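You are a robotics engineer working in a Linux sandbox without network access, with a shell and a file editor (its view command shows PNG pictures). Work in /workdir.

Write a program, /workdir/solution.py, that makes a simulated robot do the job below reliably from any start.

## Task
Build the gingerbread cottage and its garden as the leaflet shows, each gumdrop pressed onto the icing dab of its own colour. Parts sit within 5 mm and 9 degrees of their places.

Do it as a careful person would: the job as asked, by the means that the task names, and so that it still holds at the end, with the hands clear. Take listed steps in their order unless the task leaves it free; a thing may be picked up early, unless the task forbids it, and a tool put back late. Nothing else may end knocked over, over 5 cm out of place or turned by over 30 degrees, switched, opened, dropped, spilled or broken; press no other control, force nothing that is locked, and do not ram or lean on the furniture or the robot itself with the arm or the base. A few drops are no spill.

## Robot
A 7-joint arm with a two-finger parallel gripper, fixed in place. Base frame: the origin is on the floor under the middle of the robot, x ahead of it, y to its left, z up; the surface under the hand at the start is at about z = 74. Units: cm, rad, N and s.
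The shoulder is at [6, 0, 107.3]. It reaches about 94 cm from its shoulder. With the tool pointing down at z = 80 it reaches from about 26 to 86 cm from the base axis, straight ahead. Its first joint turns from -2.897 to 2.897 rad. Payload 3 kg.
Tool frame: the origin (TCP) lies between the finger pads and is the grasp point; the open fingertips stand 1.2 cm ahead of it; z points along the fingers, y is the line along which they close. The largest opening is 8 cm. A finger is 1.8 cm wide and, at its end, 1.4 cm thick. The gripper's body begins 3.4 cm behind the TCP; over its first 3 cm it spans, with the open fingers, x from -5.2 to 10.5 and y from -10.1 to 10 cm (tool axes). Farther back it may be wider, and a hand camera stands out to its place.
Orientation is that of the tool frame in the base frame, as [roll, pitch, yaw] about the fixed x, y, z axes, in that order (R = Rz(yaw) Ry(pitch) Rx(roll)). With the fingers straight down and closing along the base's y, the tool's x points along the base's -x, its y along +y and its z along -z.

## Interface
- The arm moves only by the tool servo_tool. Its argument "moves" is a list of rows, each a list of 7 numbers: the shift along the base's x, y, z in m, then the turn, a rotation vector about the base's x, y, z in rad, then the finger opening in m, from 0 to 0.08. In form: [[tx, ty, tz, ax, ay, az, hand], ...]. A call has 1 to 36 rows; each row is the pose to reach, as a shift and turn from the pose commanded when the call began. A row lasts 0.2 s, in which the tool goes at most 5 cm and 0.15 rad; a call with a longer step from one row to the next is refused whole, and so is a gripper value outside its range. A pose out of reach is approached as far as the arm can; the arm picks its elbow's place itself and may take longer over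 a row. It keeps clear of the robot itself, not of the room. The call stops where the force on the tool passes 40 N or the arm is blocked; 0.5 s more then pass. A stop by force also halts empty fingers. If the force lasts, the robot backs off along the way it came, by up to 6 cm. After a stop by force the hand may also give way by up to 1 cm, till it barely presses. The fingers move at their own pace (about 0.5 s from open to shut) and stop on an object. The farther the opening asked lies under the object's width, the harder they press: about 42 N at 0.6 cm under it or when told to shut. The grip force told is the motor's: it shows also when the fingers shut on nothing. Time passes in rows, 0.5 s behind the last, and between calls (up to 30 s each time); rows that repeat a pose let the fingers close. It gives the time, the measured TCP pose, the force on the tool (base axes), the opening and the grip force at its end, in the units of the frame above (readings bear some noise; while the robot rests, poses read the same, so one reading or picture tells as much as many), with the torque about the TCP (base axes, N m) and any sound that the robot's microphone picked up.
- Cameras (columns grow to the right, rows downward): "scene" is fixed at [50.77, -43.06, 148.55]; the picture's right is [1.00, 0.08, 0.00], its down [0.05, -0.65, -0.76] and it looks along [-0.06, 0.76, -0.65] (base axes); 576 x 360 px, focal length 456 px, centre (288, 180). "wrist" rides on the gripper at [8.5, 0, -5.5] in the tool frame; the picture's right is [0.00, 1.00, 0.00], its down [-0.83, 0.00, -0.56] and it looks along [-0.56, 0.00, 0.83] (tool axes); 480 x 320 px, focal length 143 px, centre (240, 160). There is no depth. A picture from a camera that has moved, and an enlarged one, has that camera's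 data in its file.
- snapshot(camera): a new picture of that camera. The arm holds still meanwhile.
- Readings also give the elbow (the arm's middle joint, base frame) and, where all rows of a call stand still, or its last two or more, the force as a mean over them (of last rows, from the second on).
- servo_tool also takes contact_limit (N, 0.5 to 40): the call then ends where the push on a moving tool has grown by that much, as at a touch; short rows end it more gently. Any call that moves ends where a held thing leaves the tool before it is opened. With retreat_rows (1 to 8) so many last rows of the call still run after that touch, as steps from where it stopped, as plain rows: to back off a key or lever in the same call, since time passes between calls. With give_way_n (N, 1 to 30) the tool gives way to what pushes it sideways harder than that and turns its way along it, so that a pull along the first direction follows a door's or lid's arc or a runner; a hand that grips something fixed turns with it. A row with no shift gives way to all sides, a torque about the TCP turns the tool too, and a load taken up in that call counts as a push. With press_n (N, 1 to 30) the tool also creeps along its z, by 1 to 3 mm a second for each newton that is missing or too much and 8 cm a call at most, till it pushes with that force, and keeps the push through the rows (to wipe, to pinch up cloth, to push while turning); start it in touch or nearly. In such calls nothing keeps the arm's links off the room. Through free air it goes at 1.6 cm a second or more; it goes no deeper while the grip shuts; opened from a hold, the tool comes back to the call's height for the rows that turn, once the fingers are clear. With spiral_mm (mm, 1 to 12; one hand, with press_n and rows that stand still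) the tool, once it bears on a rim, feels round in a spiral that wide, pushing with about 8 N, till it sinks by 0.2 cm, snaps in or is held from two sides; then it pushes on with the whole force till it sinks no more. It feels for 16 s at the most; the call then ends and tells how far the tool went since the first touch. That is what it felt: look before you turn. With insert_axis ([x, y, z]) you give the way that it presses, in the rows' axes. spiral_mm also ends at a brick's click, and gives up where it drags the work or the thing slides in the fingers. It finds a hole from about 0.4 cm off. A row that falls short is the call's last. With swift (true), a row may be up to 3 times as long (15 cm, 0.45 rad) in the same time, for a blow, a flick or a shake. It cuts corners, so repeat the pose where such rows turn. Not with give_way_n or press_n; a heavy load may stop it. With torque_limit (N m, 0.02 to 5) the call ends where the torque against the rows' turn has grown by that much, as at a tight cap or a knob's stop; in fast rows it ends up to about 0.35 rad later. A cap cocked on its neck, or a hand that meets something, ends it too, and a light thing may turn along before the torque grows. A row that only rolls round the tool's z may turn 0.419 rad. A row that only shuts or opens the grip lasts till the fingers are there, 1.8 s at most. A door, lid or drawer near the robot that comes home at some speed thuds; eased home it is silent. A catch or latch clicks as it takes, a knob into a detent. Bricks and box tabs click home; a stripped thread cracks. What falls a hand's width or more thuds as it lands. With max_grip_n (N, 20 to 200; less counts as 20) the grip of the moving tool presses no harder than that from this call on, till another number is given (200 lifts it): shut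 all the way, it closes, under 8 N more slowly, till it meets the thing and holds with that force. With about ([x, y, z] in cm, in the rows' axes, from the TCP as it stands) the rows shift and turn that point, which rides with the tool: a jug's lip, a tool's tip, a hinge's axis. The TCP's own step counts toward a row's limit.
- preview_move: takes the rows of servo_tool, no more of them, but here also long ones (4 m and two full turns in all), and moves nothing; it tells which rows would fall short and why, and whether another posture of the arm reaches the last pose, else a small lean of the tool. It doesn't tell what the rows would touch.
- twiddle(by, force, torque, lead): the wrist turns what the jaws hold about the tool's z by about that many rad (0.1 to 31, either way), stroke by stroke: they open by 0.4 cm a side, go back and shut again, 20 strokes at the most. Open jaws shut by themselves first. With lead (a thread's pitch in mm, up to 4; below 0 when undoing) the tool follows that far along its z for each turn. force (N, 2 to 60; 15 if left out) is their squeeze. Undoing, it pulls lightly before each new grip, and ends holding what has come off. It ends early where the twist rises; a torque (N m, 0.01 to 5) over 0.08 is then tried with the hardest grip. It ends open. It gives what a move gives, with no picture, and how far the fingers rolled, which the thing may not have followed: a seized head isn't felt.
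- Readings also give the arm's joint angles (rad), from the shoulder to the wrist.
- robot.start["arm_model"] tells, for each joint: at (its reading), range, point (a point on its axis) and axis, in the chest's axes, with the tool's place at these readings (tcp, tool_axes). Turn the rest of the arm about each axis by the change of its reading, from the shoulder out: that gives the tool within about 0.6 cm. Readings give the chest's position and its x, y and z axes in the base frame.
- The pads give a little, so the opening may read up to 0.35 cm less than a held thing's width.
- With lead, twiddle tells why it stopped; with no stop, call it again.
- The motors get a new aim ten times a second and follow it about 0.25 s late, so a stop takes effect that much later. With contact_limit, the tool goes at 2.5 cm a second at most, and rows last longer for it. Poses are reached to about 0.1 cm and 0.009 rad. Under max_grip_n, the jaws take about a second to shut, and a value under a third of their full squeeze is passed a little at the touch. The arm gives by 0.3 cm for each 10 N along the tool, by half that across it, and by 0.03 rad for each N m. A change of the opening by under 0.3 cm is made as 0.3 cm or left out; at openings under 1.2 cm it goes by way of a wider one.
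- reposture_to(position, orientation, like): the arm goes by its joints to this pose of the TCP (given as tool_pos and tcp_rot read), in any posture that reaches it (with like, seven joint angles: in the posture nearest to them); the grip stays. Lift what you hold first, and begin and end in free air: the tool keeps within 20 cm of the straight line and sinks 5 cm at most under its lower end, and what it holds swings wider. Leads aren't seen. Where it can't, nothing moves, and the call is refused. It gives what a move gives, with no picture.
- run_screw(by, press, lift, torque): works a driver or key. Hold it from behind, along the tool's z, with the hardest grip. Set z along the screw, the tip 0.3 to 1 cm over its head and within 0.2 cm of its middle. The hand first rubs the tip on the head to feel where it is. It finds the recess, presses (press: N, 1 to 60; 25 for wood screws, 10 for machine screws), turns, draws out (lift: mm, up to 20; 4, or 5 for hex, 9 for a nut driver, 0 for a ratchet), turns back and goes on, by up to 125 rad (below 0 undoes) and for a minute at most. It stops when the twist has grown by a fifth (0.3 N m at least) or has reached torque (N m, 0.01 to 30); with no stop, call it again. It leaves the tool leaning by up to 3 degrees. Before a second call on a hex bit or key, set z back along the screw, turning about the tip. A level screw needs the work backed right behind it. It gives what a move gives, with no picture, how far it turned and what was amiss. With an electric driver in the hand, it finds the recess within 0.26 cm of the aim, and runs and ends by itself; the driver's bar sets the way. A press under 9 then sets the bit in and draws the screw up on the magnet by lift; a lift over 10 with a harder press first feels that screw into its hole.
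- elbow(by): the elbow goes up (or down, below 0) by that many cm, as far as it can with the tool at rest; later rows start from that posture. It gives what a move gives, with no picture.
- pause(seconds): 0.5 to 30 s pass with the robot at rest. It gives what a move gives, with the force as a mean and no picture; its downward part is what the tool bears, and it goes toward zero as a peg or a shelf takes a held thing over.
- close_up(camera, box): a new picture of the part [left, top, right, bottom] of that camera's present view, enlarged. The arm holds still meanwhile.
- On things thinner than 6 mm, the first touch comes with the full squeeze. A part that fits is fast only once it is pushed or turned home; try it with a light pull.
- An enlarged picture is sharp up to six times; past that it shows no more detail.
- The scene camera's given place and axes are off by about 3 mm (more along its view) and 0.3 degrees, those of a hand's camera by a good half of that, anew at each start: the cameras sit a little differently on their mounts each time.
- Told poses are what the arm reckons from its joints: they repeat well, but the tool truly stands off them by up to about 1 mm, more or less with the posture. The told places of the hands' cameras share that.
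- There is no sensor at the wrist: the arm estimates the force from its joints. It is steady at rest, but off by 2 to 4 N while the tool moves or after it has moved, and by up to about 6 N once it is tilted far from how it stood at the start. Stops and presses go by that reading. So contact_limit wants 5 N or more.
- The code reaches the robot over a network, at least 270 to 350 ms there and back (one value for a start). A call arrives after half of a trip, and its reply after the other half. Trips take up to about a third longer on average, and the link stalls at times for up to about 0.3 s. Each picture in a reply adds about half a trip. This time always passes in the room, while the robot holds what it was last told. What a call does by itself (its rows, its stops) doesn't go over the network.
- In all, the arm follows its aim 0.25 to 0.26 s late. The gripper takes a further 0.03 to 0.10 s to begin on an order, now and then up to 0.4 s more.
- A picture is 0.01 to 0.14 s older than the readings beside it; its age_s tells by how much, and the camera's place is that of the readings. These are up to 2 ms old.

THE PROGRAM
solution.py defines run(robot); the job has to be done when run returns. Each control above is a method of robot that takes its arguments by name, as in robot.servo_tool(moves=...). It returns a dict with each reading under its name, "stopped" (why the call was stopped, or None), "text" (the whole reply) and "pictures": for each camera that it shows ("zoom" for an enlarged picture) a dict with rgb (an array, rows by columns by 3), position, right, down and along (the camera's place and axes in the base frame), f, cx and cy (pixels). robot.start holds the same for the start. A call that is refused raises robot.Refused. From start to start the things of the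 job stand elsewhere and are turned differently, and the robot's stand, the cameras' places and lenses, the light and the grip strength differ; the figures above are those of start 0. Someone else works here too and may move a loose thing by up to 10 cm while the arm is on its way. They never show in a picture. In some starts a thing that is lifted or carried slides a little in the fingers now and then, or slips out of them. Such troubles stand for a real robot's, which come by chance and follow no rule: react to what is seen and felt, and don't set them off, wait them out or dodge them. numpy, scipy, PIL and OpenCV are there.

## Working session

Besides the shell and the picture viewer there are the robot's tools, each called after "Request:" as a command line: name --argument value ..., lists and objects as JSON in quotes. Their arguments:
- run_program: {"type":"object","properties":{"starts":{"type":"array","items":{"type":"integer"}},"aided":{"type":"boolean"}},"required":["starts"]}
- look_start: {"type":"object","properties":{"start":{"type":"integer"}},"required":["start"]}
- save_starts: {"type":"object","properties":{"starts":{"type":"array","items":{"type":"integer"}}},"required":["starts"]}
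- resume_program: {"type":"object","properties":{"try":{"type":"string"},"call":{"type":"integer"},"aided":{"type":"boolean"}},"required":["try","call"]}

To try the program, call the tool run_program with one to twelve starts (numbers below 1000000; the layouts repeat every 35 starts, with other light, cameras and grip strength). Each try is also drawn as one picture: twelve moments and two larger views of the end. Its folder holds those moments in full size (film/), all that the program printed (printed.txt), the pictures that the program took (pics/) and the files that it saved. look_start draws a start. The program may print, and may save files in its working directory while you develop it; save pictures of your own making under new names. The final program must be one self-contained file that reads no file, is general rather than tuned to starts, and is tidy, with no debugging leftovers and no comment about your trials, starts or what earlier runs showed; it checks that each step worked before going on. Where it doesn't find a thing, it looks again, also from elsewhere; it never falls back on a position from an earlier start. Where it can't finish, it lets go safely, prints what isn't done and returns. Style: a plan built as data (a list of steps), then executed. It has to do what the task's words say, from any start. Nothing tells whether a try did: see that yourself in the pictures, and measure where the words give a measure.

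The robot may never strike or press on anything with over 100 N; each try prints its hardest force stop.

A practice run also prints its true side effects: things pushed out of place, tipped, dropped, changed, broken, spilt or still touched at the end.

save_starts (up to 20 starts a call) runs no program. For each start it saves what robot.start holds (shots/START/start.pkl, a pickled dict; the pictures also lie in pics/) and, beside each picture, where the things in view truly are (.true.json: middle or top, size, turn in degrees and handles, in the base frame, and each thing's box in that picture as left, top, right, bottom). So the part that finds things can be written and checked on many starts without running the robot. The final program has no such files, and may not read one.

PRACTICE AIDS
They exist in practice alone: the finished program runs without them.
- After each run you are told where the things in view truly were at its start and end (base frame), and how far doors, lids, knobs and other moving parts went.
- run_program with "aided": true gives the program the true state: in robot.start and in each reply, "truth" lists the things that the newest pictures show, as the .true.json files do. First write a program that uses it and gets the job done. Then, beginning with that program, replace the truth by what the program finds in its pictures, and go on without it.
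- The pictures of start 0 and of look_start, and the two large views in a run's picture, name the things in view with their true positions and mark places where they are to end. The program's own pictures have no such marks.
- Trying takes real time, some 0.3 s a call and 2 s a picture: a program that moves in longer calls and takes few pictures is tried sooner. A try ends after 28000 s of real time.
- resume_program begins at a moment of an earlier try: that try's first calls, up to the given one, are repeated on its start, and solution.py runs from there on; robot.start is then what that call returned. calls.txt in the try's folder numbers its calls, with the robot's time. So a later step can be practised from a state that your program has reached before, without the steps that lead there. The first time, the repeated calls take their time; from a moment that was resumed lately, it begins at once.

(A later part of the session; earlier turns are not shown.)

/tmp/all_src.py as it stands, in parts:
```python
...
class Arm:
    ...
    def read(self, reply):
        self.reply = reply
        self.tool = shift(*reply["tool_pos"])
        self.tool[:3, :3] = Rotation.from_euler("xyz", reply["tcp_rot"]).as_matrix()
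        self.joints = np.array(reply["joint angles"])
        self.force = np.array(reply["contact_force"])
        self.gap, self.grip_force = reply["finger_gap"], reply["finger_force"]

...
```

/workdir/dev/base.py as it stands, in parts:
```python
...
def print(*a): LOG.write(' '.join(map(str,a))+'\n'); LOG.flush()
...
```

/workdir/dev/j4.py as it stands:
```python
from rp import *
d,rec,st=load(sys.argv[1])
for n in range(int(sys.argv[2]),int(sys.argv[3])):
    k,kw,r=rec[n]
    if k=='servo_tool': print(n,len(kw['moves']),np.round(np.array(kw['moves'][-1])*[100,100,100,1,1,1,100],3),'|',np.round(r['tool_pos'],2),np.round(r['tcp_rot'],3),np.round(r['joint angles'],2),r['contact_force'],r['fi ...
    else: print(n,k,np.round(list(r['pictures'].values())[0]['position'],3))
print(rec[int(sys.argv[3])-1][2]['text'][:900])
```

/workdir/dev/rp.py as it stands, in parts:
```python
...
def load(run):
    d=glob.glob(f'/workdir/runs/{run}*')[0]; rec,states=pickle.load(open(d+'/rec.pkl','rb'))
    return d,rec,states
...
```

Request:
resume_program --try "050_start140" --call 148 --aided true

```text
start 140: the program ran to its end; ended at 305 s after 2 calls; force stops 0; side effects: gb door is still touched; picture: runs/066_start140/film.png
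truly, at the start (base frame, cm): iced cake board middle [46.5, 36.5, 75.1], turned -43.0 degrees; gingerbread side wall middle [35.7, 60.8, 78.2], turned 54.0 degrees; doorway gable middle [29.6, 65.3, 79.7], turned 54.0 degrees; gingerbread roof panel middle [21.5, 50.0, 75.0], turned -109.0 degrees; gingerbread fence middle [71.6, 34.4, 76.9], turned 36.0 degrees; gingerbread side wall middle [38.8, 58.6, 78.2], turned 54.0 degrees; window gable middle [32.7, 63.0, 79.7], turned 54.0 degrees; gingerbread roof panel middle [17.3, 73.9, 75.0], turned -48.0 degrees; gingerbread fence middle [73.8, 31.5, 76.9], turned 36.0 degrees; forked tree half middle [80.2, 22.8, 78.8], turned 36.0 degrees; pointed tree half middle [78.0, 25.7, 79.1], turned 36.0 degrees; red gingerbread door middle [75.9, 28.6, 77.3], turned 36.0 degrees; wafer roll middle [54.0, 9.5, 74.7], turned -9.0 degrees; red gumdrop middle [66.5, 38.8, 75.0], turned -114.0 degrees; yellow gumdrop middle [38.3, 21.2, 75.0], turned -45.0 degrees; green gumdrop middle [61.2, 20.7, 75.5], turned 50.0 degrees
truly, at the end (base frame, cm): iced cake board middle [46.5, 36.5, 75.1], turned -43.0 degrees; gingerbread side wall middle [48.7, 39.2, 78.4], turned -133.0 degrees; doorway gable middle [42.3, 38.6, 80.9], turned 137.0 degrees; gingerbread roof panel middle [21.5, 50.0, 75.0], turned -109.0 degrees; gingerbread fence middle [71.6, 34.4, 76.9], turned 36.0 degrees; gingerbread side wall middle [42.5, 45.0, 78.4], turned -133.0 degrees; window gable middle [48.9, 45.6, 80.9], turned -43.0 degrees; gingerbread roof panel middle [17.3, 73.9, 75.0], turned -48.0 degrees; gingerbread fence middle [73.8, 31.5, 76.9], turned 36.0 degrees; forked tree half middle [80.2, 22.8, 78.8], turned 36.0 degrees; pointed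 tree half middle [78.0, 25.7, 79.1], turned 36.0 degrees; red gingerbread door middle [39.3, 37.7, 78.4], turned -133.0 degrees; wafer roll middle [54.0, 9.5, 74.7], turned -9.0 degrees; red gumdrop middle [66.5, 38.8, 75.0], turned -114.0 degrees; yellow gumdrop middle [38.3, 21.2, 75.0], turned -45.0 degrees; green gumdrop middle [61.2, 20.7, 75.5], turned 50.0 degrees
304.9 [38.33, 36.76, 81.14] [3.136, -0.367, 0.817] [-1.2, 1.5, 0.9] 0.59 7.2 False None
[([39.3, 37.7, 78.4], -133.0, 13)]
```

```bash
cd /workdir; grep -l max_grip_n runs/*/solution.py | tr '\n' ' '; echo; grep -h max_grip_n runs/04[4-9]*/solution.py runs/05*/solution.py | sort | uniq -c | cut -c1-260; cat dev/x_whip.py; for d in runs/058*; do cut -c1-600 $d/printed.txt; done
```

```text
runs/006_start20/solution.py runs/008_start20/solution.py runs/012_start20/solution.py runs/021_start1/solution.py runs/021_start19/solution.py runs/021_start27/solution.py runs/021_start57/solution.py runs/021_start64/solution.py runs/051_start115/solution.py runs/051_start119/solution.py runs/051_start159/solution.py runs/052_start119/solution.py runs/052_start159/solution.py 
      5             arm.follow([arm.aim],max_grip_n=200); arm.jaws(0.); arm.jaws(1.5)
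      5             if close is closeC: arm.opening=1.8; arm.follow([arm.aim],max_grip_n=200)
      5     arm.opening=0.; arm.follow([arm.aim],max_grip_n=20)

FROM=[1.1]*24
VARS=[('fence',[2.8,-2.8],3.65),('fence',[0],3.75),('door',[0],4.75)]
def _run(robot):
    b=Builder(robot); arm=b.arm; b.survey(); used=[]
    for k,(name,xs,z) in enumerate(VARS):
        thing=[t for t in b.things if t.name==name and t not in used][0]; used.append(thing)
        try:
            b.locate(thing.carrier); bx=hand_boxes(1.5); cl=b.around(thing,thing.T)
            opts=sorted(((awkwardness([thing.T@G],bx,cl),i,G) for i,(c,G) in enumerate(holds(xs,[z],(np.pi,0)))),key=lambda o:o[:2])
            c,_,G=next(o for o in opts if not b.strain(thing.T@o[2]))
            if c>3: print(name,'no room'); continue
            arm.jaws(0.); arm.jaws(1.5)
            b.travel(shift(z=3.5)@stance(thing)@G); view=b.camera.shoot(thing.cloud)
            if not b.refit(thing,[view],.7,IN_RACK,.6): print(name,'not seen'); continue
            tool0=stance(thing)@G; mouth=shift(*(thing.T@G-tool0)[:3,3])@tool0
            arm.move(shift(z=3)@mouth,shift(z=2)@mouth,step=1.5)
            if arm.move(mouth,tool0,step=.6,contact_limit=8): print(name,'met'); arm.move(shift(z=4)@arm.aim); continue
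        except Trouble as e: print(name,e); continue
        arm.heard=''; out=[]
        for n,s in enumerate([1.0]*12):
            tool=tool0@shift(y=(.06*(-1)**n if k==1 else 0))
            if n: arm.jaws(1.5); arm.move(shift(z=3)@tool0,step=1.5); arm.jaws(0.); arm.jaws(1.5); arm.move(shift(z=1)@tool,tool,step=1.)
            g0=arm.jaws(s); t0=arm.reply['clock']; arm.jaws(.46); out.append(f'{g0:.2f}/{arm.grip_force:.0f}'+(f'*{arm.reply["clock"]-t0:.1f}' if arm.reply['clock']-t0>1.45 else ''))
            if 'crash' in arm.heard: break
        print(name,xs[0],z,f'tilt {lean(G):.2f}','BROKE' if 'crash' in arm.heard else 'ok',n,s,' '.join(out))
        arm.jaws(2.4); arm.move(shift(z=6)@arm.aim,step=1.5)
fence 2.8 3.65 tilt 0.30 ok 11 1.0 0.99/8 0.99/8 0.99/8 0.99/8 0.99/8 0.99/7 0.99/8 0.99/8 0.99/8 0.99/8 0.99/8 0.99/8
fence 0 3.75 tilt 0.00 BROKE 3 1.0 0.99/8 0.99/8 0.99/9 0.99/0
door 0 4.75 tilt 0.75 ok 11 1.0 0.99/8 0.99/8 0.99/8 0.99/8 0.99/8 0.99/7 0.99/7 0.99/8 0.99/8 0.99/8 0.99/8 0.99/8
fence 2.8 3.65 tilt 0.30 ok 11 1.0 1.00/8 1.00/7 1.00/7 1.00/7 1.00/7 1.00/7 1.00/7 1.00/7 1.00/7 1.00/7 1.00/8 1.00/8
fence 0 3.75 tilt 0.00 ok 11 1.0 1.00/8 1.00/8 1.00/7 1.00/7 1.00/8 1.00/7 1.00/8 1.00/8 1.00/7 1.00/8 1.00/8 1.00/8
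door 0 4.75 tilt 0.75 ok 11 1.0 1.00/7 1.00/8 1.00/7 1.00/7 1.00/7 1.00/7 1.00/7 1.00/7 1.00/7 1.00/7 1.00/7 1.00/7
```

```bash
cd /workdir; for r in 051_start159 052_start159; do sed -n '/^def closeA\|^def close/,$p' runs/$r/solution.py | head -24 | cut -c1-200; done | head -50; for d in runs/051* runs/052* runs/047* runs/049* runs/054* runs/055* runs/056* runs/057*; do echo "= ${d#runs/}"; cut -c1-170 $d/printed.txt; done
```

```text
def closeA(arm):
    arm.jaws(1.0); arm.jaws(.46)
def closeB(arm):
    arm.jaws(1.0); arm.jaws(.56)
def closeC(arm):
    arm.opening=0.; arm.follow([arm.aim],max_grip_n=20)
def closeF(arm):
    arm.jaws(0.)
PAIR=(closeA,closeC)
STEPS=[s for s in np.arange(0,.5,.04) for _ in (0,1)]
def _run(robot):
    b=Builder(robot); arm=b.arm; b.survey()
    names=['forked tree','pointed tree','fence','fence','wall','wall']
    used=[]
    for k,name in enumerate(names):
        close=PAIR[k%2]
        thing=[t for t in b.things if t.name==name and t not in used][0]; used.append(thing)
        try:
            b.locate(thing.carrier); G,turn,goal=b.choose(thing,[s for s in PLAN if s.part==name][0],[]); thing.T=thing.T@turn
            arm.follow([arm.aim],max_grip_n=200); arm.jaws(0.); arm.jaws(1.5)
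            b.travel(shift(z=3.5)@stance(thing)@G); view=b.camera.shoot(thing.cloud)
            if not b.refit(thing,[view],.7,IN_RACK,.6): print(name,'not seen'); continue
            tool0=stance(thing)@G; mouth=shift(*(thing.T@G-tool0)[:3,3])@tool0
            arm.move(shift(z=3)@mouth,shift(z=2)@mouth,step=1.5)
def closeA(arm):
    arm.jaws(1.0); arm.jaws(.46)
def closeB(arm):
    arm.jaws(1.0); arm.jaws(.56)
def closeC(arm):
    arm.opening=0.; arm.follow([arm.aim],max_grip_n=20)
def closeF(arm):
    arm.jaws(0.)
PAIR=(closeB,closeB)
STEPS=[0,0,.04,.04,.08,.08]*6
def _run(robot):
    b=Builder(robot); arm=b.arm; b.survey()
    for v in (.5,.52,.54,.56,.58,.6,.62):
        arm.jaws(0.); arm.jaws(1.5); arm.jaws(1.0); t0=arm.reply['clock']; print(v,arm.jaws(v),round(arm.reply['clock']-t0,1),end=' | ')
    print()
    names=['fence','fence','door','wall']
    used=[]
    for k,name in enumerate(names):
        close=PAIR[k%2]
        thing=[t for t in b.things if t.name==name and t not in used][0]; used.append(thing)
        try:
            b.locate(thing.carrier); G,turn,goal=b.choose(thing,[s for s in PLAN if s.part==name][0],[]); thing.T=thing.T@turn
            arm.follow([arm.aim],max_grip_n=200); arm.jaws(0.); arm.jaws(1.5)
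            b.travel(shift(z=3.5)@stance(thing)@G); view=b.camera.shoot(thing.cloud)
= 051_start115
forked tree closeA ok 0.48 8/-0.1 8/0.0 9/0.1 9/-0.8 9/-0.2 9/0.5 9/0.4 8/0.3
pointed tree not seen
fence closeA BROKE 0.24 8/-0.5 10/-0.0 10/-0.0 6/0.2 10/-0.3 10/-0.7 10/-1.3 38/0.1
fence closeC BROKE 0.00 24/-0.1 24/-0.1
wall closeA ok 0.48 9/0.2 9/-0.0 9/-0.1 9/0.4 9/-2.0 8/0.4 9/-1.5 9/0.9
wall closeC BROKE 0.00 3/0.2 3/0.2
= 051_start119
forked tree closeA ok 0.48 8/0.0 8/-0.1 8/0.1 8/0.1 8/0.1 8/-0.3 8/0.4 8/-0.1
pointed tree closeC BROKE 0.00 23/-0.1 23/-0.1
fence closeA BROKE 0.04 8/-0.4 9/-0.1 21/-0.1 8/-0.4 9/-0.1 21/-0.1
fence closeC BROKE 0.00 19/0.0 19/0.0
wall closeA ok 0.48 8/-0.5 8/-0.1 8/-0.1 8/0.4 8/0.3 8/0.3 8/-0.2 8/-0.1
wall closeC BROKE 0.00 19/0.0 19/0.0
= 051_start159
forked tree closeA ok 0.48 6/-0.1 7/0.0 6/-0.1 6/0.0 6/-0.5 6/0.3 6/0.1 6/-0.2
pointed tree closeC BROKE 0.00 31/0.1 31/0.1
fence closeA BROKE 0.00 6/0.0 19/0.1 6/0.0 19/0.1
fence closeC BROKE 0.00 24/0.1 24/0.1
wall closeA ok 0.48 6/-0.0 7/0.0 6/-0.1 6/0.3 6/-1.3 6/0.2 6/-0.6 6/1.2
wall closeC BROKE 0.00 19/-0.5 19/-0.5
= 052_start119
0.5 0.58 1.4 | 0.52 0.6 1.4 | 0.54 0.6 1.7 | 0.56 0.46 1.2 | 0.58 0.58 1.5 | 0.6 0.6 1.4 | 0.62 0.6 1.6 | 
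fence closeB ok 35 0.60/0.1/4.0 0.60/0.1/2.8 0.61/0.1/2.4 0.58/4.4/2.6 0.60/1.1/2.6 0.60/0.1/2.4 0.61/0.1/2.6 0.61/0.1/2.4 0.60/2.0/2.4
fence closeB BROKE 4 0.60/0.0/2.7 0.60/0.1/2.6 0.61/0.0/6.8 0.61/0.1/3.1 0.68/19.5/3.4 0.61/0.0/6.8 0.61/0.1/3.1 0.68/19.5/3.4
door closeB ok 5 0.60/0.1/2.7 0.58/3.1/2.8 0.63/0.1/2.7 0.66/0.0/2.6 0.63/0.1/2.8 0.60/0.9/7.1 0.66/0.0/2.6 0.63/0.1/2.8 0.60/0.9/7.1
wall closeB BROKE 2 0.60/5.1/2.4 0.60/0.5/2.4 0.60/0.0/3.0 0.60/5.1/2.4 0.60/0.5/2.4 0.60/0.0/3.0
= 052_start159
0.5 0.42 1.4 | 0.52 0.62 1.5 | 0.54 0.62 1.6 | 0.56 0.57 1.4 | 0.58 0.62 1.3 | 0.6 0.64 1.5 | 0.62 0.62 1.5 | 
fence closeB BROKE 4 0.64/0.0/2.5 0.59/1.2/2.5 0.59/0.0/7.2 0.59/0.1/2.5 0.68/20.1/3.5 0.59/0.0/7.2 0.59/0.1/2.5 0.68/20.1/3.5
fence closeB BROKE 4 0.62/0.0/2.7 0.62/0.0/2.8 0.64/0.0/2.6 0.59/3.7/2.6 0.99/18.7/3.2 0.64/0.0/2.6 0.59/3.7/2.6 0.99/18.7/3.2
door closeB BROKE 4 0.59/0.2/7.1 0.59/3.3/2.8 0.59/1.7/2.6 0.59/1.1/2.7 0.66/19.4/2.9 0.59/1.7/2.6 0.59/1.1/2.7 0.66/19.4/2.9
wall closeB BROKE 0 0.57/29.7/2.6 0.57/29.7/2.6
= 047_start115
doorway gable BROKE (4, (1.8, 0.46), 0.62, 23.2) 8.3 9.5 8.7 9.0 23.2
window gable BROKE (0, (1.5, 0.46), 0.39, 0.0) 0.0
= 047_start119
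doorway gable BROKE (0, (1.5, 0.46), 0.61, 37.8) 37.8
window gable BROKE (4, (1.8, 0.46), 0.4, 0.0) 7.8 7.3 8.0 8.5 0.0
= 047_start123
doorway gable ok None 5.1 5.4 5.3 5.2 5.2 5.1 5.0 5.3 5.3
window gable ok None 5.3 5.3 5.3 5.4 5.3 5.2 5.4 5.1 5.2
= 047_start127
doorway gable ok None 9.2 8.7 9.0 8.9 8.9 8.9 9.3 8.9 9.1
window gable ok None 8.8 9.0 9.2 9.0 9.2 9.0 8.8 8.9 9.2
= 049_start115
doorway gable BROKE (34, (1.5, 1.2, 0.46), 0.74, 38.1) 8.8 14.6
window gable BROKE (0, (1.5, 1.0, 0.46), 0.39, 0.0) 0.0
= 049_start119
doorway gable BROKE (42, (1.5, 0.46), 0.61, 38.4) 7.7 7.8 14.0
window gable BROKE (3, (1.5, 1.0, 0.46), 0.45, 0.1) 6.0
= 054_start115
fence 2.8 3.65 tilt 0.30 BROKE 1 1.0 0.57/7.3 0.76/22.0
fence 0 3.75 tilt 0.00 BROKE 2 1.0 0.60/8.5 0.60/10.1 1.20/41.4
door 0 4.75 tilt 0.75 BROKE 1 1.0 0.57/7.9 0.69/39.0
forked tree 0 7.2 tilt 0.00 BROKE 2 1.0 0.60/8.4 0.60/9.6 0.60/5.8
pointed tree 0 8.2 tilt 0.00 BROKE 1 1.0 0.60/8.2 0.60/6.1
= 054_start119
fence 2.8 3.65 tilt 0.30 BROKE 1 1.0 0.58/7.1 0.79/23.0
fence 0 3.75 tilt 0.00 BROKE 1 1.0 0.58/7.3 0.76/21.1
door 0 4.75 tilt 0.75 BROKE 1 1.0 0.58/7.5 0.85/20.6
forked tree 0 7.2 tilt 0.00 BROKE 20 1.5 0.60/7.8 0.60/8.3 0.60/8.0
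pointed tree 0 8.2 tilt 0.00 BROKE 2 1.0 0.58/7.5 0.58/6.2 0.58/9.0
= 054_start159
fence 2.8 3.65 tilt 0.30 BROKE 1 1.0 0.59/5.9 0.86/19.5
fence 0 3.75 tilt 0.00 BROKE 2 1.0 0.59/6.1 0.59/6.3 1.12/31.3
door 0 4.75 tilt 0.75 BROKE 1 1.0 0.57/5.5 0.73/18.2
forked tree 0 7.2 tilt 0.00 BROKE 4 1.0 0.59/5.4 0.59/6.7 0.59/6.5
pointed tree 0 8.2 tilt 0.00 ok 27 1.5 0.59/6.0 0.59/6.4 0.59/6.1
= 055_start115
fence 2.8 3.65 tilt 0.30 BROKE 0 1.0 .99/23*1.6
fence 0 3.75 tilt 0.00 BROKE 0 1.0 .99/24*1.7
door 0 4.75 tilt 0.75 BROKE 0 1.0 .99/23*1.5
forked tree 0 7.2 tilt 0.00 BROKE 0 1.0 .99/14*1.6
pointed tree not seen
= 055_start119
fence 2.8 3.65 tilt 0.30 BROKE 0 1.0 .00/21*1.7
fence 0 3.75 tilt 0.00 BROKE 0 1.0 .00/20*1.9
door 0 4.75 tilt 0.75 BROKE 14 1.1 .00/20*1.8 .03/12 .94/10 .94/11 .94/11*1.6 .94/11 .94/11 .94/10 .94/12 .94/11 .94/12 .94/11 .94/11 .94/11 .06/39
forked tree 0 7.2 tilt 0.00 BROKE 0 1.0 .00/16*1.7
pointed tree 0 8.2 tilt 0.00 BROKE 0 1.0 .00/13*1.9
= 056_start123

(1.0, 0.44): 1.00>0.60/5.1/1.3 1.00>0.60/5.1/1.2 1.00>0.60/5.9/1.0 1.00>0.60/7.6/1.1 1.00>0.60/7.8/1.1 
(1.0, 0.42): 1.00>0.72/22.2/1.8 BROKE
= 056_start127

(1.0, 0.44): 0.99>0.60/8.9/1.3 0.99>0.60/9.1/1.3 0.99>0.60/8.6/1.1 0.99>0.60/13.6/1.3 0.99>0.60/13.6/1.1 
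(1.0, 0.42): 0.99>0.87/32.6/1.8 BROKE
= 056_start162

(1.0, 0.44): 0.99>0.61/5.2/1.2 0.99>0.61/4.6/1.2 0.99>0.61/4.6/1.2 0.99>0.61/4.8/1.1 0.99>0.61/4.5/1.2 
(1.0, 0.42): 0.99>0.61/4.9/1.2 0.99>0.61/4.5/1.1 0.99>0.61/4.7/1.1 0.99>0.61/4.5/1.1 0.99>0.61/4.3/1.2 
(1.0, 0.4): 0.99>0.61/4.3/1.2 0.99>0.61/5.0/1.2 0.99>0.61/4.3/1.2 0.99>0.61/7.1/1.0 0.99>0.61/7.5/1.1 
(1.0, 0.38): 0.99>0.61/23.4/1.0 0.99>0.61/7.0/1.8 0.99>0.61/23.2/1.0 0.99>0.61/23.2/1.2 0.99>0.61/23.1/1.3 
(1.1, 0.5): 1.10>0.61/4.7/1.2 1.10>0.61/5.0/1.1 1.10>0.61/4.6/1.5 1.10>0.61/4.8/1.2 1.10>0.61/4.5/1.2 
(1.1, 0.46): 1.10>0.61/4.6/1.3 1.10>0.61/4.8/1.3 1.10>0.61/5.0/1.1 1.10>0.61/4.5/1.2 1.10>0.61/4.6/1.1 
(1.1, 0.42): 1.10>0.41/0.0/1.3 BROKE
= 057_start115
1.02 0.99 0.39 1.0 | 1.04 0.99 0.39 1.2 | 1.06 1.1 0.39 1.2 | 1.08 1.1 0.39 1.2 | 1.12 1.1 0.39 1.0 | 1.16 1.2 0.39 1.1 | 
fence 2.8 3.65 tilt 0.30 BROKE 1 1.1 8 1.08/41
fence 0 3.75 tilt 0.00 BROKE 4 1.1 8 1.08/10 9 1.08/9 1.08/35*1.5
door 0 4.75 tilt 0.75 BROKE 1 1.1 7 1.08/0*1.5
forked tree 0 7.2 tilt 0.00 BROKE 1 1.1 8 1.08/5*1.8
pointed tree 0 8.2 tilt 0.00 BROKE 1 1.1 8 1.08/6*1.9
= 057_start119
1.02 1.0 0.4 1.2 | 1.04 1.0 0.4 1.0 | 1.06 1.09 0.4 1.0 | 1.08 1.09 0.4 1.2 | 1.12 1.09 0.4 1.2 | 1.16 1.2 0.4 1.2 | 
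fence 2.8 3.65 tilt 0.30 BROKE 1 1.1 8 22*1.9
fence 0 3.75 tilt 0.00 BROKE 1 1.1 8 19*1.9
door 0 4.75 tilt 0.75 BROKE 1 1.1 7 1.08/20*1.9
forked tree 0 7.2 tilt 0.00 ok 23 1.1 8 8 8 8 8 8 8 8 8 8 8 8 8 8 8 7 7 8 8 8 7 8 8 7
pointed tree 0 8.2 tilt 0.00 BROKE 5 1.1 7 8 7 8 8 5*2.0
= 057_start159
1.02 0.99 0.4 1.2 | 1.04 0.99 0.4 1.3 | 1.06 1.1 0.4 1.4 | 1.08 1.1 0.4 1.1 | 1.12 1.1 0.4 1.3 | 1.16 1.21 0.4 1.2 | 
fence 2.8 3.65 tilt 0.30 BROKE 1 1.1 6 30*2.0
fence 0 3.75 tilt 0.00 ok 23 1.1 6 7 6 6 6 7 6 6 6 6 6 6 6 6 6 6 6 6 6 6 6 7*1.5 6 6
door 0 4.75 tilt 0.75 BROKE 1 1.1 5 27*1.9
forked tree 0 7.2 tilt 0.00 ok 23 1.1 6 6 6 6 7 6 6 6 6 6 6 7 7 7 6 7 7 6 6 6 6 6 6 7
pointed tree 0 8.2 tilt 0.00 ok 23 1.1 6 6 6 6 6 7 6 6 6 7 6 7 6 7 6 7 6 6 6 6 6 6 6 6
```

```bash
cd /workdir/dev; cat > e3.py <<'E'
from rp import *
for d in sorted(glob.glob('/workdir/runs/0[2-5]*')):
    try: rec=pickle.load(open(d+'/rec.pkl','rb'))[0]
    except: continue
    if not isinstance(rec,list): continue
    L=open(d+'/log.txt').read().split('\n')
    for l in L:
        if 'slipped' in l:
            n=int(l.split()[0]); g=max(int(x.split()[0]) for x in L if ' gripped ' in x and int(x.split()[0])<=n) if any(' gripped ' in x for x in L) else n-3
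            o=''
            for k in range(g,n+1):
                if rec[k][0]=='servo_tool': r=rec[k][2]; o+=f" [{k} {len(rec[k][1]['moves'])}r t{r['clock']-rec[g][2]['clock']:.1f} d{np.round(np.array(r['tool_pos'])-rec[g][2]['tool_pos'],1)} F{r['finger_force']} {(r['stopped'] or '')[11:24]}]"
            print(d[-12:],l[:40],o[-330:])
E
python3 e3.py; python3 sum.py 045_start132;  python3 sum.py 045_start127; python3 sum.py 042_start122; python3 sum.py 041_start114
```

```text
/027_start38 28 trouble the wall has slipped out of t  [27 1r t0.0 d[0. 0. 0.] F6.4 ] [28 4r t1.6 d[ 0.  -0.   3.4] F0.0 row 4: the he]
/028_start38 279 trouble the fence has slipped out of  [278 1r t0.0 d[0. 0. 0.] F7.2 ] [279 4r t1.8 d[0.  0.1 3.5] F0.0 row 4: the he]
/030_start70 187 trouble the wafer has slipped out of  [186 1r t0.0 d[0. 0. 0.] F5.1 ] [187 4r t1.6 d[0.  0.  3.5] F0.0 ]
031_start107 239 trouble the pointed tree has slipped  [238 1r t0.0 d[0. 0. 0.] F7.3 ] [239 4r t1.5 d[0.  0.  3.3] F0.1 row 4: the he]
038_start112 76 trouble the door has slipped out of t  [75 1r t0.0 d[0. 0. 0.] F5.8 ] [76 4r t1.5 d[-0.   0.   3.3] F0.0 row 4: the he]
038_start112 154 trouble the fence has slipped out of  [153 1r t0.0 d[0. 0. 0.] F7.4 ] [154 4r t1.6 d[-0.   0.   3.5] F0.0 row 4: the he]
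039_start111 73 trouble the wall has slipped out of t ] [64 2r t14.6 d[ -1.1 -25.    2. ] F5.2 ] [67 10r t18.3 d[ -1.1 -25.    1. ] F5.0 ] [68 1r t20.0 d[ -1.2 -25.    1. ] F0.0 ] [69 3r t21.4 d[ -1.4 -25.2   1.7] F0.0 ] [70 1r t22.6 d[ -1.4 -25.2   1.7] F4.8 ] [71 1r t23.7 d[ -1.4 -25.2   1.7] F0.1 ] [72 2r t24.9 d[ -1.3 -24.9   1.3] F0.0 ] [73 1r t26.5 d[ -1.3 -24.9   1.3] F0.1 ]
039_start112 27 trouble the wall has slipped out of t  [26 1r t0.0 d[0. 0. 0.] F6.3 ] [27 4r t1.5 d[-0.  -0.   3.4] F0.1 row 4: the he]
039_start112 61 trouble the wall has slipped out of t  d[13.  -5.2  2.7] F6.9 ] [52 2r t19.7 d[13.  -5.3  2. ] F6.6 ] [55 10r t23.5 d[13.1 -5.   0.6] F6.2 ] [56 1r t24.7 d[13.1 -5.   0.6] F0.1 ] [57 2r t25.9 d[13.1 -4.8  1.6] F0.0 ] [58 1r t27.1 d[13.1 -4.8  1.6] F0.1 ] [59 1r t28.3 d[13.1 -4.8  1.6] F0.0 ] [60 2r t29.5 d[13.2 -5.   1.2] F0.0 ] [61 1r t31.1 d[13.2 -5.   1.1] F0.1 ]
039_start114 140 trouble the door has slipped out of  r t17.3 d[-24.5  18.2   1.8] F3.7 ] [134 11r t21.6 d[-25.1  19.1   0.9] F3.7 ] [135 1r t23.3 d[-25.1  19.1   0.9] F0.0 ] [136 2r t24.5 d[-25.3  18.8   1.2] F0.0 ] [137 1r t25.8 d[-25.3  18.8   1.2] F4.3 ] [138 1r t27.4 d[-25.3  18.8   1.2] F0.1 ] [139 1r t28.5 d[-25.1  19.    1.2] F0.1 ] [140 1r t29.8 d[-25.1  19.    1.2] F0.2 ]
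040_start112 48 trouble the wall has slipped out of t 4 d[12.2 -4.   3.5] F7.1 ] [41 3r t20.8 d[12.2 -4.   2.5] F6.5 ] [42 7r t23.0 d[12.2 -4.   1.5] F6.1 ] [43 1r t24.5 d[12.2 -4.   1.5] F0.1 ] [44 1r t25.5 d[12.2 -4.   1.5] F0.1 ] [45 1r t27.0 d[12.2 -4.   1.5] F0.0 ] [46 2r t28.3 d[12.2 -4.   2.2] F0.0 ] [47 1r t29.4 d[13.  -4.7  3. ] F0.0 ] [48 2r t30.7 d[13.1 -4.6  2.4] F0.1 ]
040_start113 48 trouble the wall has slipped out of t  ] [41 3r t21.9 d[  5.1 -10.2   2.4] F7.1 ] [42 7r t24.2 d[  5.  -10.2   1.3] F7.6 ] [43 1r t25.5 d[  5.1 -10.2   1.3] F0.1 ] [44 1r t26.5 d[  5.  -10.2   1.3] F0.1 ] [45 1r t28.2 d[  5.  -10.2   1.3] F0.0 ] [46 2r t29.4 d[  5.1 -10.2   2.2] F0.0 ] [47 1r t30.5 d[  6.  -10.8   2.8] F0.0 ] [48 2r t31.8 d[  6.  -10.8   2.2] F0.0 ]
041_start112 27 trouble the wall has slipped out of t  [26 1r t0.0 d[0. 0. 0.] F6.7 ] [27 4r t1.9 d[-0.   0.   3.5] F0.0 row 4: the he]
041_start114 52 trouble the wall has slipped out of t  [51 1r t0.0 d[0. 0. 0.] F3.6 ] [52 4r t1.6 d[-0.1 -0.   3.5] F0.1 row 4: the he]
042_start122 400 trouble the fence has slipped out of  [399 1r t0.0 d[0. 0. 0.] F5.2 ] [400 4r t1.7 d[-0.  -0.1  3.4] F0.1 row 4: the he]
050_start133 58 trouble the wall has slipped out of t  [57 1r t0.0 d[0. 0. 0.] F8.7 ] [58 4r t1.8 d[ 0.  -0.   3.6] F0.1 ]
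045_start132: |17 wal <28 STOP  the held thing left the tool; t><28 arm was stopped on its way (stopped in row 13: held thing left><37 wall isn't where it should be><44 wall isn't where it should be><51 wall isn't where it should be><58 wall isn't where it should be><65 wall isn't where it should be> END 67
   PRINTED: Stopped because the wall isn't where it should be. Not done: wall, wall, window gable, doorway gable, door, roof, roof, wafer, forked tree, pointed tree, fence, fence, red gumdrop, yellow gumdrop, green gumdrop, purple gumdrop.
045_start127: |17 wal Gg0.85es |45 wal es |72 win es |92 doo es |112 doo eS.41<136 door doesn't go into its place>eS.63<167 door doesn't go into its place>es |201 roo es |223 roo es |242 waf es |261 for eS.53<286 forked tree doesn't go into its place><298 forked tree isn't where it should be><305 forked tree isn't where it should be><312 forked tree isn't where it should be><319 forked tree isn't where it should be><326 forked tree isn't where it should be> END 328
   PRINTED: Stopped because the forked tree isn't where it should be. Not done: forked tree, pointed tree, fence, fence, red gumdrop, yellow gumdrop, green gumdrop, purple gumdrop.
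042_start122: |17 wal g0.46es |43 wal es |68 win es |88 doo es |108 doo es |134 roo es |154 roo es |173 waf es(0.41 r0.01)<193 wafer doesn't sit in its place>es |218 for Gg0.54es.44<240 forked tree doesn't go into its place>g0.12eS.57<269 forked tree doesn't go into its place>es |301 poi es |321 fen <337 fence has shifted too far in fingers><360 fence has shifted too far in fingers><383 fence has shifted too far in fingers><400 STOP  the held thing left the tool; t><400 fence has slipped out of fingers>g0.13<421 fence has shifted too far in fingers>g0.10<444 fence has shifted too far in fingers> END 450
   PRINTED: Stopped because the fence has shifted too far in the fingers. Not done: fence, fence, red gumdrop, yellow gumdrop, green gumdrop, purple gumdrop.
041_start114: |17 wal es |42 wal <52 STOP  the held thing left the tool; t><52 wall has slipped out of fingers>eS.54es |92 win es |113 doo eS.56 |134 doo es<161 door isn't where it should be><168 door isn't where it should be><175 door isn't where it should be><182 door isn't where it should be><189 door isn't where it should be><196 door isn't where it should be> END 198
   PRINTED: Stopped because the door isn't where it should be. Not done: door, forked tree, fence, fence.
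```

```bash
cd /workdir/dev; python3 j4.py 045_start132 24 30 | cut -c1-220 | head -8; python3 - <<'E'
from rp import *
d,rec,st=load('045_start132')
print(np.round(np.array(rec[28][1]['moves'])[:,:6]*[100,100,100,1,1,1],2)[[0,1,2,3,5,8,11,12,14]])
E
grep -E "choose|gripped" ../runs/045_start132/log.txt | head -3; python3 v1.py 045_start132 22 30-37 raw
```

```text
24 2 [-0.004 -0.001 -1.547  0.002  0.001 -0.004  1.5  ] | [32.35 53.72 83.85] [3.14  0.    0.339] [ 0.65  0.55  0.47  2.02 -0.4   0.66 -2.1 ] [0.3, 1.2, 0.9] 1.49 0.0
25 5 [-0.022  0.063 -2.     0.     0.     0.     1.5  ] | [32.43 53.8  81.77] [3.14  0.    0.339] [ 0.67  0.6   0.44  2.01 -0.43  0.63 -2.08] [-0.8, 0.2, 0.6] 1.49 0.1
26 1 [0.   0.   0.   0.   0.   0.   0.46] | [32.43 53.79 81.79] [3.14 0.   0.33] [ 0.67  0.6   0.44  2.01 -0.42  0.63 -2.08] [-0.1, 0.4, 0.6] 0.58 4.5
27 4 [0.   0.   3.5  0.   0.   0.   0.46] | [32.41 53.74 85.38] [3.14 0.   0.33] [ 0.64  0.52  0.48  2.02 -0.38  0.68 -2.1 ] [0.0, 0.6, -2.5] 0.58 5.0
28 15 [ 22.392 -12.094   1.544   0.02    0.083  -1.14    0.46 ] | [51.95 43.84 87.3 ] [-3.135  0.068 -0.656] [ 0.48  0.54  0.29  1.88 -0.11  0.75 -1.67] [-0.3, -0.2, 0.0] 0.41 0.0
29 2 [0.   0.   2.   0.   0.   0.   0.46] | [51.94 43.82 89.3 ] [-3.135  0.066 -0.656] [ 0.47  0.5   0.3   1.88 -0.1   0.79 -1.68] [-0.6, 0.6, -2.4] 0.41 0.0
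clock: 69.8
tool_pos: [51.94, 43.82, 89.3]
[[  0.     0.     2.     0.     0.     0.  ]
 [  0.     0.     2.     0.     0.     0.  ]
 [  1.08  -0.33   2.     0.     0.    -0.05]
 [  3.23  -1.04   2.     0.     0.01  -0.16]
 [  7.48  -2.73   2.     0.01   0.02  -0.36]
 [ 13.68  -5.91   2.     0.01   0.05  -0.67]
 [ 19.58  -9.85   2.     0.02   0.07  -0.99]
 [ 21.47 -11.33   2.     0.02   0.08  -1.09]
 [ 22.39 -12.09   1.54   0.02   0.08  -1.14]]
19 choose wall 0.342 [0.0 -0.0 7.05] -0.0 1.0
26 gripped 0.58 4.5Traceback (most recent call last):
  File "/workdir/dev/v1.py", line 22, in <module>
    show(run,ns,cols=min(4,len(ns)) if len(ns)>4 else 2,scale=.75 if len(ns)>4 else 1.3)
    ~~~~^^^^^^^^^^^^^^^^^^^^^^^^^^^^^^^^^^^^^^^^^^^^^^^^^^^^^^^^^^^^^^^^^^^^^^^^^^^^^^^^
  File "/workdir/dev/v1.py", line 5, in show
    nx=min([m for m in S if m>n] or [n]); b,v=at(run,n); b2,_=at(run,nx); items=[]
                                              ~~^^^^^^^
  File "/workdir/dev/rp.py", line 38, in at
    r,shots=_C[run]; b=Builder(r); things,held,b.hold,b.camera.white,b.camera.amend,b.arm.aim,gap=shots[n]; r.n=n
                                                                                                  ~~~~~^^^
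KeyError: 22
```

View /workdir/pics/m.png

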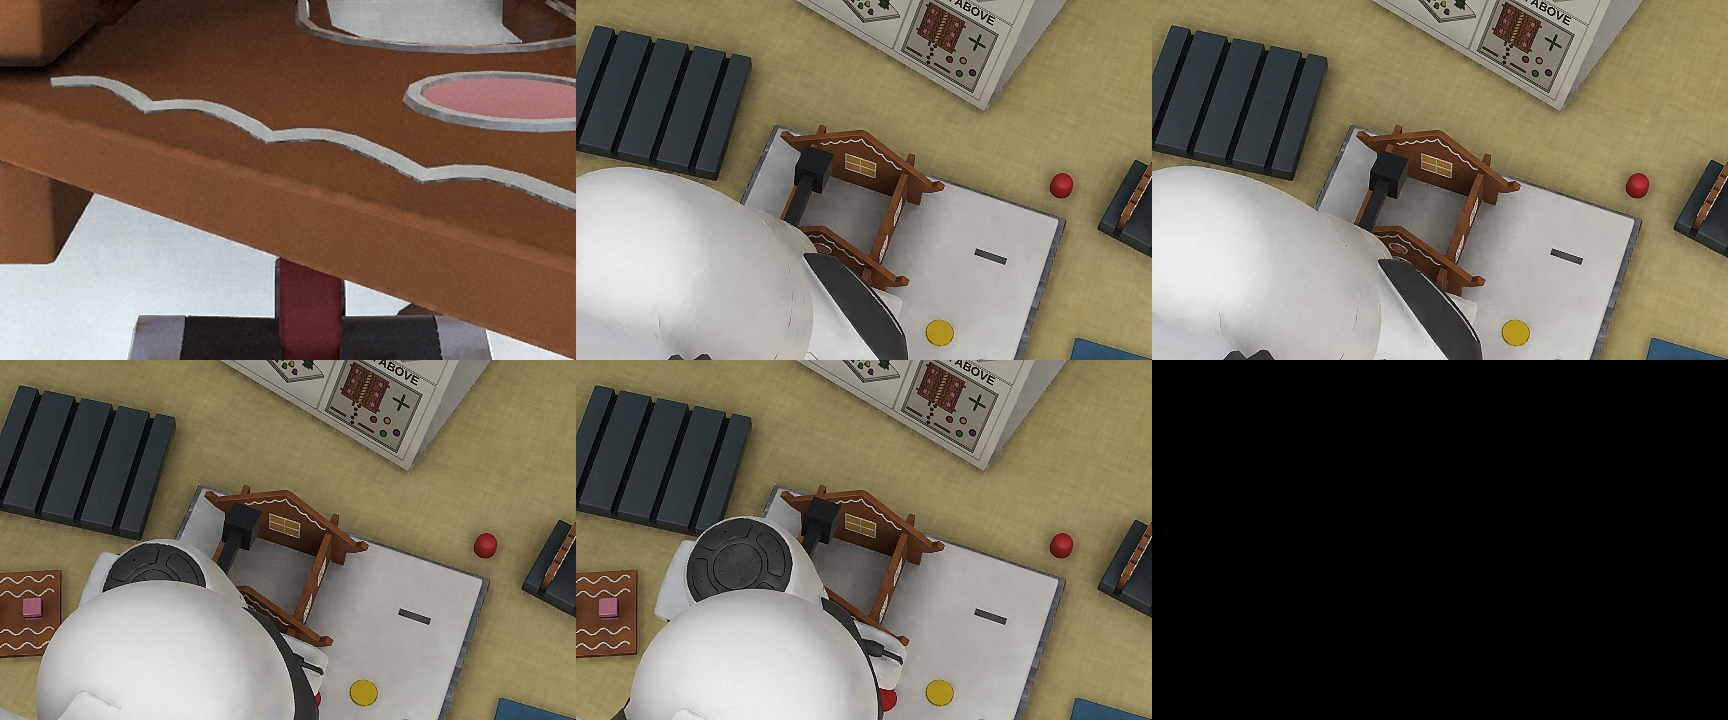

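```bash
cd /workdir; ls; cat mk.sh; wc -l src/*; cat dev/ed.py
```

```text
__pycache__
dev
mk.sh
pics
runs
shots
solution.py
src
start0
stats.py
#!/bin/sh
cd /workdir; cat src/*.py dev/main.py $1 > solution.py; python3 -m py_compile solution.py && python3 -m pyflakes solution.py 2>/dev/null; true
  225 src/a_core.py
  177 src/b_shapes.py
  270 src/c_view.py
  280 src/d_scene.py
   95 src/e_plan.py
  425 src/f_build.py
 1472 total

def edit(path,*pairs):
    path='/workdir/src/'+path; s=open(path).read()
    for a,b in zip(pairs[::2],pairs[1::2]):
        assert a in s,(path,a)
        s=s.replace(a,b,1)
    open(path,'w').write(s)
def between(path,a,b,new):
    path='/workdir/src/'+path; s=open(path).read(); i=s.index(a); j=s.index(b,i); open(path,'w').write(s[:i]+new+s[j:])
A,B,C,D,E,F='a_core.py b_shapes.py c_view.py d_scene.py e_plan.py f_build.py'.split()
```

```bash
cd /workdir; cat src/a_core.py
```

```text
import contextlib
import itertools
from collections import namedtuple

import cv2
import numpy as np
from scipy import ndimage
from scipy.spatial import cKDTree
from scipy.spatial.transform import Rotation

TABLE = 74.0
UP = np.array([0.0, 0.0, 1.0])


class Trouble(Exception):
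    """Something didn't go as it should."""


# ------------------------------------------------------------------ poses (4 x 4, cm)

def pose(at=(0, 0, 0), turn=(0, 0, 0)):
    T = np.eye(4)
    T[:3, :3] = cv2.Rodrigues(np.array(turn, float))[0]
    T[:3, 3] = at
    return T


def shift(x=0.0, y=0.0, z=0.0):
    return pose((x, y, z))


def rot(x=0.0, y=0.0, z=0.0):
    return pose(turn=(x, y, z))


def inv(T):
    U = np.eye(4)
    U[:3, :3] = T[:3, :3].T
    U[:3, 3] = -T[:3, :3].T @ T[:3, 3]
    return U


def apply(T, points):
    return np.asarray(points, float) @ T[:3, :3].T + T[:3, 3]


def rotvec(T):
    return Rotation.from_matrix(T[:3, :3]).as_rotvec()


def yaw_of(T):
    return np.arctan2(T[1, 0], T[0, 0])


def wrap(angle):
    return (angle + np.pi) % (2 * np.pi) - np.pi


def unit(v):
    return v / np.maximum(np.linalg.norm(v, axis=-1, keepdims=True), 1e-9)


def lean(tool):
    """How far the fingers point away from straight down."""
    return np.arctan2(np.hypot(*tool[:2, 2]), -tool[2, 2])


def hand_down(heading, tilt=0.0):
    """Fingers down, the camera looking along heading; tilt swings the fingers that way."""
    return rot(z=heading) @ rot(y=np.pi - tilt)


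# ------------------------------------------------------------------ the arm

class Arm:
    """Kinematics and motion. Keeps the commanded pose, from which the rows count."""

    def __init__(self, robot):
        self.robot = robot
        start, model = robot.start, robot.start["arm_model"]
        chest = shift(*start["chest position"])
        chest[:3, :3] = np.array(start["chest axes"]).T
        self.points = apply(chest, model["point"])
        self.axes = unit(np.array(model["axis"]) @ chest[:3, :3].T)
        self.zero = np.array(model["at"])
        self.limits = np.array(model["range"])
        self.shoulder = self.points[0]
        self.read(start)
        self.home = self.tool.copy()
        self.aim = self.tool.copy()
        self.opening = 8.0
        self.heard = ""
        self.trust = 0.0

    def read(self, reply):
        self.reply = reply
        self.tool = shift(*reply["tool_pos"])
        self.tool[:3, :3] = Rotation.from_euler("xyz", reply["tcp_rot"]).as_matrix()
        self.joints = np.array(reply["joint angles"])
        self.force = np.array(reply["contact_force"])
        self.gap, self.grip_force = reply["finger_gap"], reply["finger_force"]

    def rebase(self, seen):
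        """Brings the commanded pose in line with the finer pose that comes with a picture."""
        position = self.trust * self.aim[:3, 3] + (1 - self.trust) * seen[:3, 3]
        self.aim = seen.copy()
        self.aim[:3, 3] = position
        self.trust = 0.4

    def azimuth(self, point):
        return np.arctan2(point[1] - self.shoulder[1], point[0] - self.shoulder[0])

    def radius(self, point):
        return np.hypot(*(point[:2] - self.shoulder[:2]))

    def polar(self, azimuth, radius, z):
        return np.array([*(self.shoulder[:2] + radius * np.array([np.cos(azimuth), np.sin(azimuth)])), z])

    def forward(self, q):
        """The tool's pose, the joints' points and their axes at the angles q."""
        T, points, axes = np.eye(4), [], []
        for point, axis, angle in zip(self.points, self.axes, q - self.zero):
            points.append(apply(T, point))
            axes.append(T[:3, :3] @ axis)
            step = pose(turn=axis * angle)
            step[:3, 3] = point - step[:3, :3] @ point
            T = T @ step
        return T @ self.home, np.array(points), np.array(axes)

    def solve(self, T, margin=0.12):
        """Elbow-up joint angles for the pose T, or None if it needs a joint within margin of its stop or a stretched arm."""
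        azimuth = self.azimuth(T[:3, 3])
        middle = self.limits[6].mean()
        roll = middle + wrap(azimuth - np.arctan2(-T[0, 1], T[1, 1]) - middle)
        q = np.array([azimuth, 0.5, 0.0, 1.6, 0.0, 1.0, roll])
        low, high = self.limits[:, 0] + margin, self.limits[:, 1] - margin
        low[3] = 0.53 + margin
        for _ in range(40):
            now, points, axes = self.forward(q)
            error = np.r_[T[:3, 3] - now[:3, 3], 30 * rotvec(T @ inv(now))]
            if np.abs(error).max() < 0.05:
                q[6] = middle + wrap(q[6] - middle)
                return q if low[6] < q[6] < high[6] else None
            J = np.c_[np.cross(axes, now[:3, 3] - points), 30 * axes].T
            step = J.T @ np.linalg.solve(J @ J.T + 2 * np.eye(6), error)
            q += step * min(1, 0.5 / np.abs(step).max())
            q[:6] = np.clip(q[:6], low[:6], high[:6])
        return None

    def line(self, start, end, step=4.0, swing=0.13):
        """Poses along the straight way from start to end."""
        way, turn = end[:3, 3] - start[:3, 3], rotvec(end @ inv(start))
        count = int(max(1, np.ceil(np.linalg.norm(way) / step), np.ceil(np.linalg.norm(turn) / swing)))
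        poses = []
        for share in np.arange(1, count + 1) / count:
            T = pose(turn=turn * share) @ start
            T[:3, 3] = start[:3, 3] + way * share
            poses.append(T)
        return poses

    def arc(self, start, end, joints, inward):
        """Poses round the shoulder from start to end, rolling the way that leads to the joint angles."""
        (a, lean_a, heading_a), (b, lean_b, heading_b) = (self.stance(T) for T in (start, end))
        b[0] = a[0] + wrap(b[0] - a[0])
        likely = b[0] - a[0] - (0 if joints is None else joints[6] - self.joints[6])
        spin = likely + wrap(heading_b - heading_a - likely)
        length = np.linalg.norm((b - a) * [max(a[1], b[1]), 1, 1]) + 3 * inward
        turning = abs(spin) + np.linalg.norm(lean_b - lean_a) + abs(b[0] - a[0] - spin) * max(lean(start), lean(end))
        count = int(np.ceil(max(length / 3.6, turning / 0.125)))
        poses = []
        for share in [*(np.arange(count) + 0.5) / max(count, 1), 1]:
            azimuth, radius, z = a + (b - a) * share
            tip = rot(z=azimuth)[:3, :3] @ (lean_a + (lean_b - lean_a) * share)
            at = self.polar(azimuth, radius - inward * np.sin(np.pi * share), z)
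            poses.append(pose(at, tip) @ hand_down(heading_a + spin * share))
        return poses

    def stance(self, T):
        """A pose as its azimuth, radius and height, the turn that tips it (in axes that turn with the azimuth), its heading."""
        tip = unit(np.cross(-UP, T[:3, 2])) * lean(T)
        azimuth = self.azimuth(T[:3, 3])
        return (np.array([azimuth, self.radius(T[:3, 3]), T[2, 3]]), rot(z=-azimuth)[:3, :3] @ tip,
                yaw_of(pose(turn=-tip) @ T) + np.pi)

    def follow(self, poses, **options):
        """Sends the poses as rows. Returns why the arm stopped, or None."""
        poses = list(poses)
        while poses:
            rows = []
            while poses and len(rows) < 36:
                turn = rotvec(poses[0] @ inv(self.aim))
                if rows and np.linalg.norm(turn) > 2.9:
                    break
                last = poses.pop(0)
                rows.append([*(last[:3, 3] - self.aim[:3, 3]) / 100, *turn, self.opening / 100])
            self.read(self.robot.servo_tool(moves=[[float(v) for v in row] for row in rows], **options))
            self.heard += "".join(line for line in self.reply["text"].splitlines() if "heard" in line)
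            astray = np.linalg.norm(self.tool[:3, 3] - last[:3, 3]) > 1.0 + 0.08 * np.linalg.norm(self.force)
            if self.reply["stopped"] or astray:
                self.aim, self.trust = self.tool.copy(), 0.0
                return self.reply["stopped"] or "fell short"
            if np.abs(last - self.aim).max() > 2:
                self.trust = 0.0
            self.aim = last
        return None

    def move(self, *ends, step=4.0, **options):
        poses = [self.aim]
        for end in ends:
            poses += self.line(poses[-1], end, step)
        return self.follow(poses[1:], **options)

    def twisted(self):
        """Whether the elbow has wandered off sideways or the wrist has flipped over."""
        return abs(self.joints[2]) > 0.6 or abs(self.joints[4]) > 1.3

    def reposture(self, T, joints):
        angles = Rotation.from_matrix(T[:3, :3]).as_euler("xyz")
        self.read(self.robot.reposture_to(position=T[:3, 3].tolist(), orientation=angles.tolist(), like=joints.tolist()))
        self.aim, self.trust = self.tool.copy(), 0.0

    def jaws(self, opening):
        self.opening = opening
        self.follow([self.aim])
        return self.gap
```

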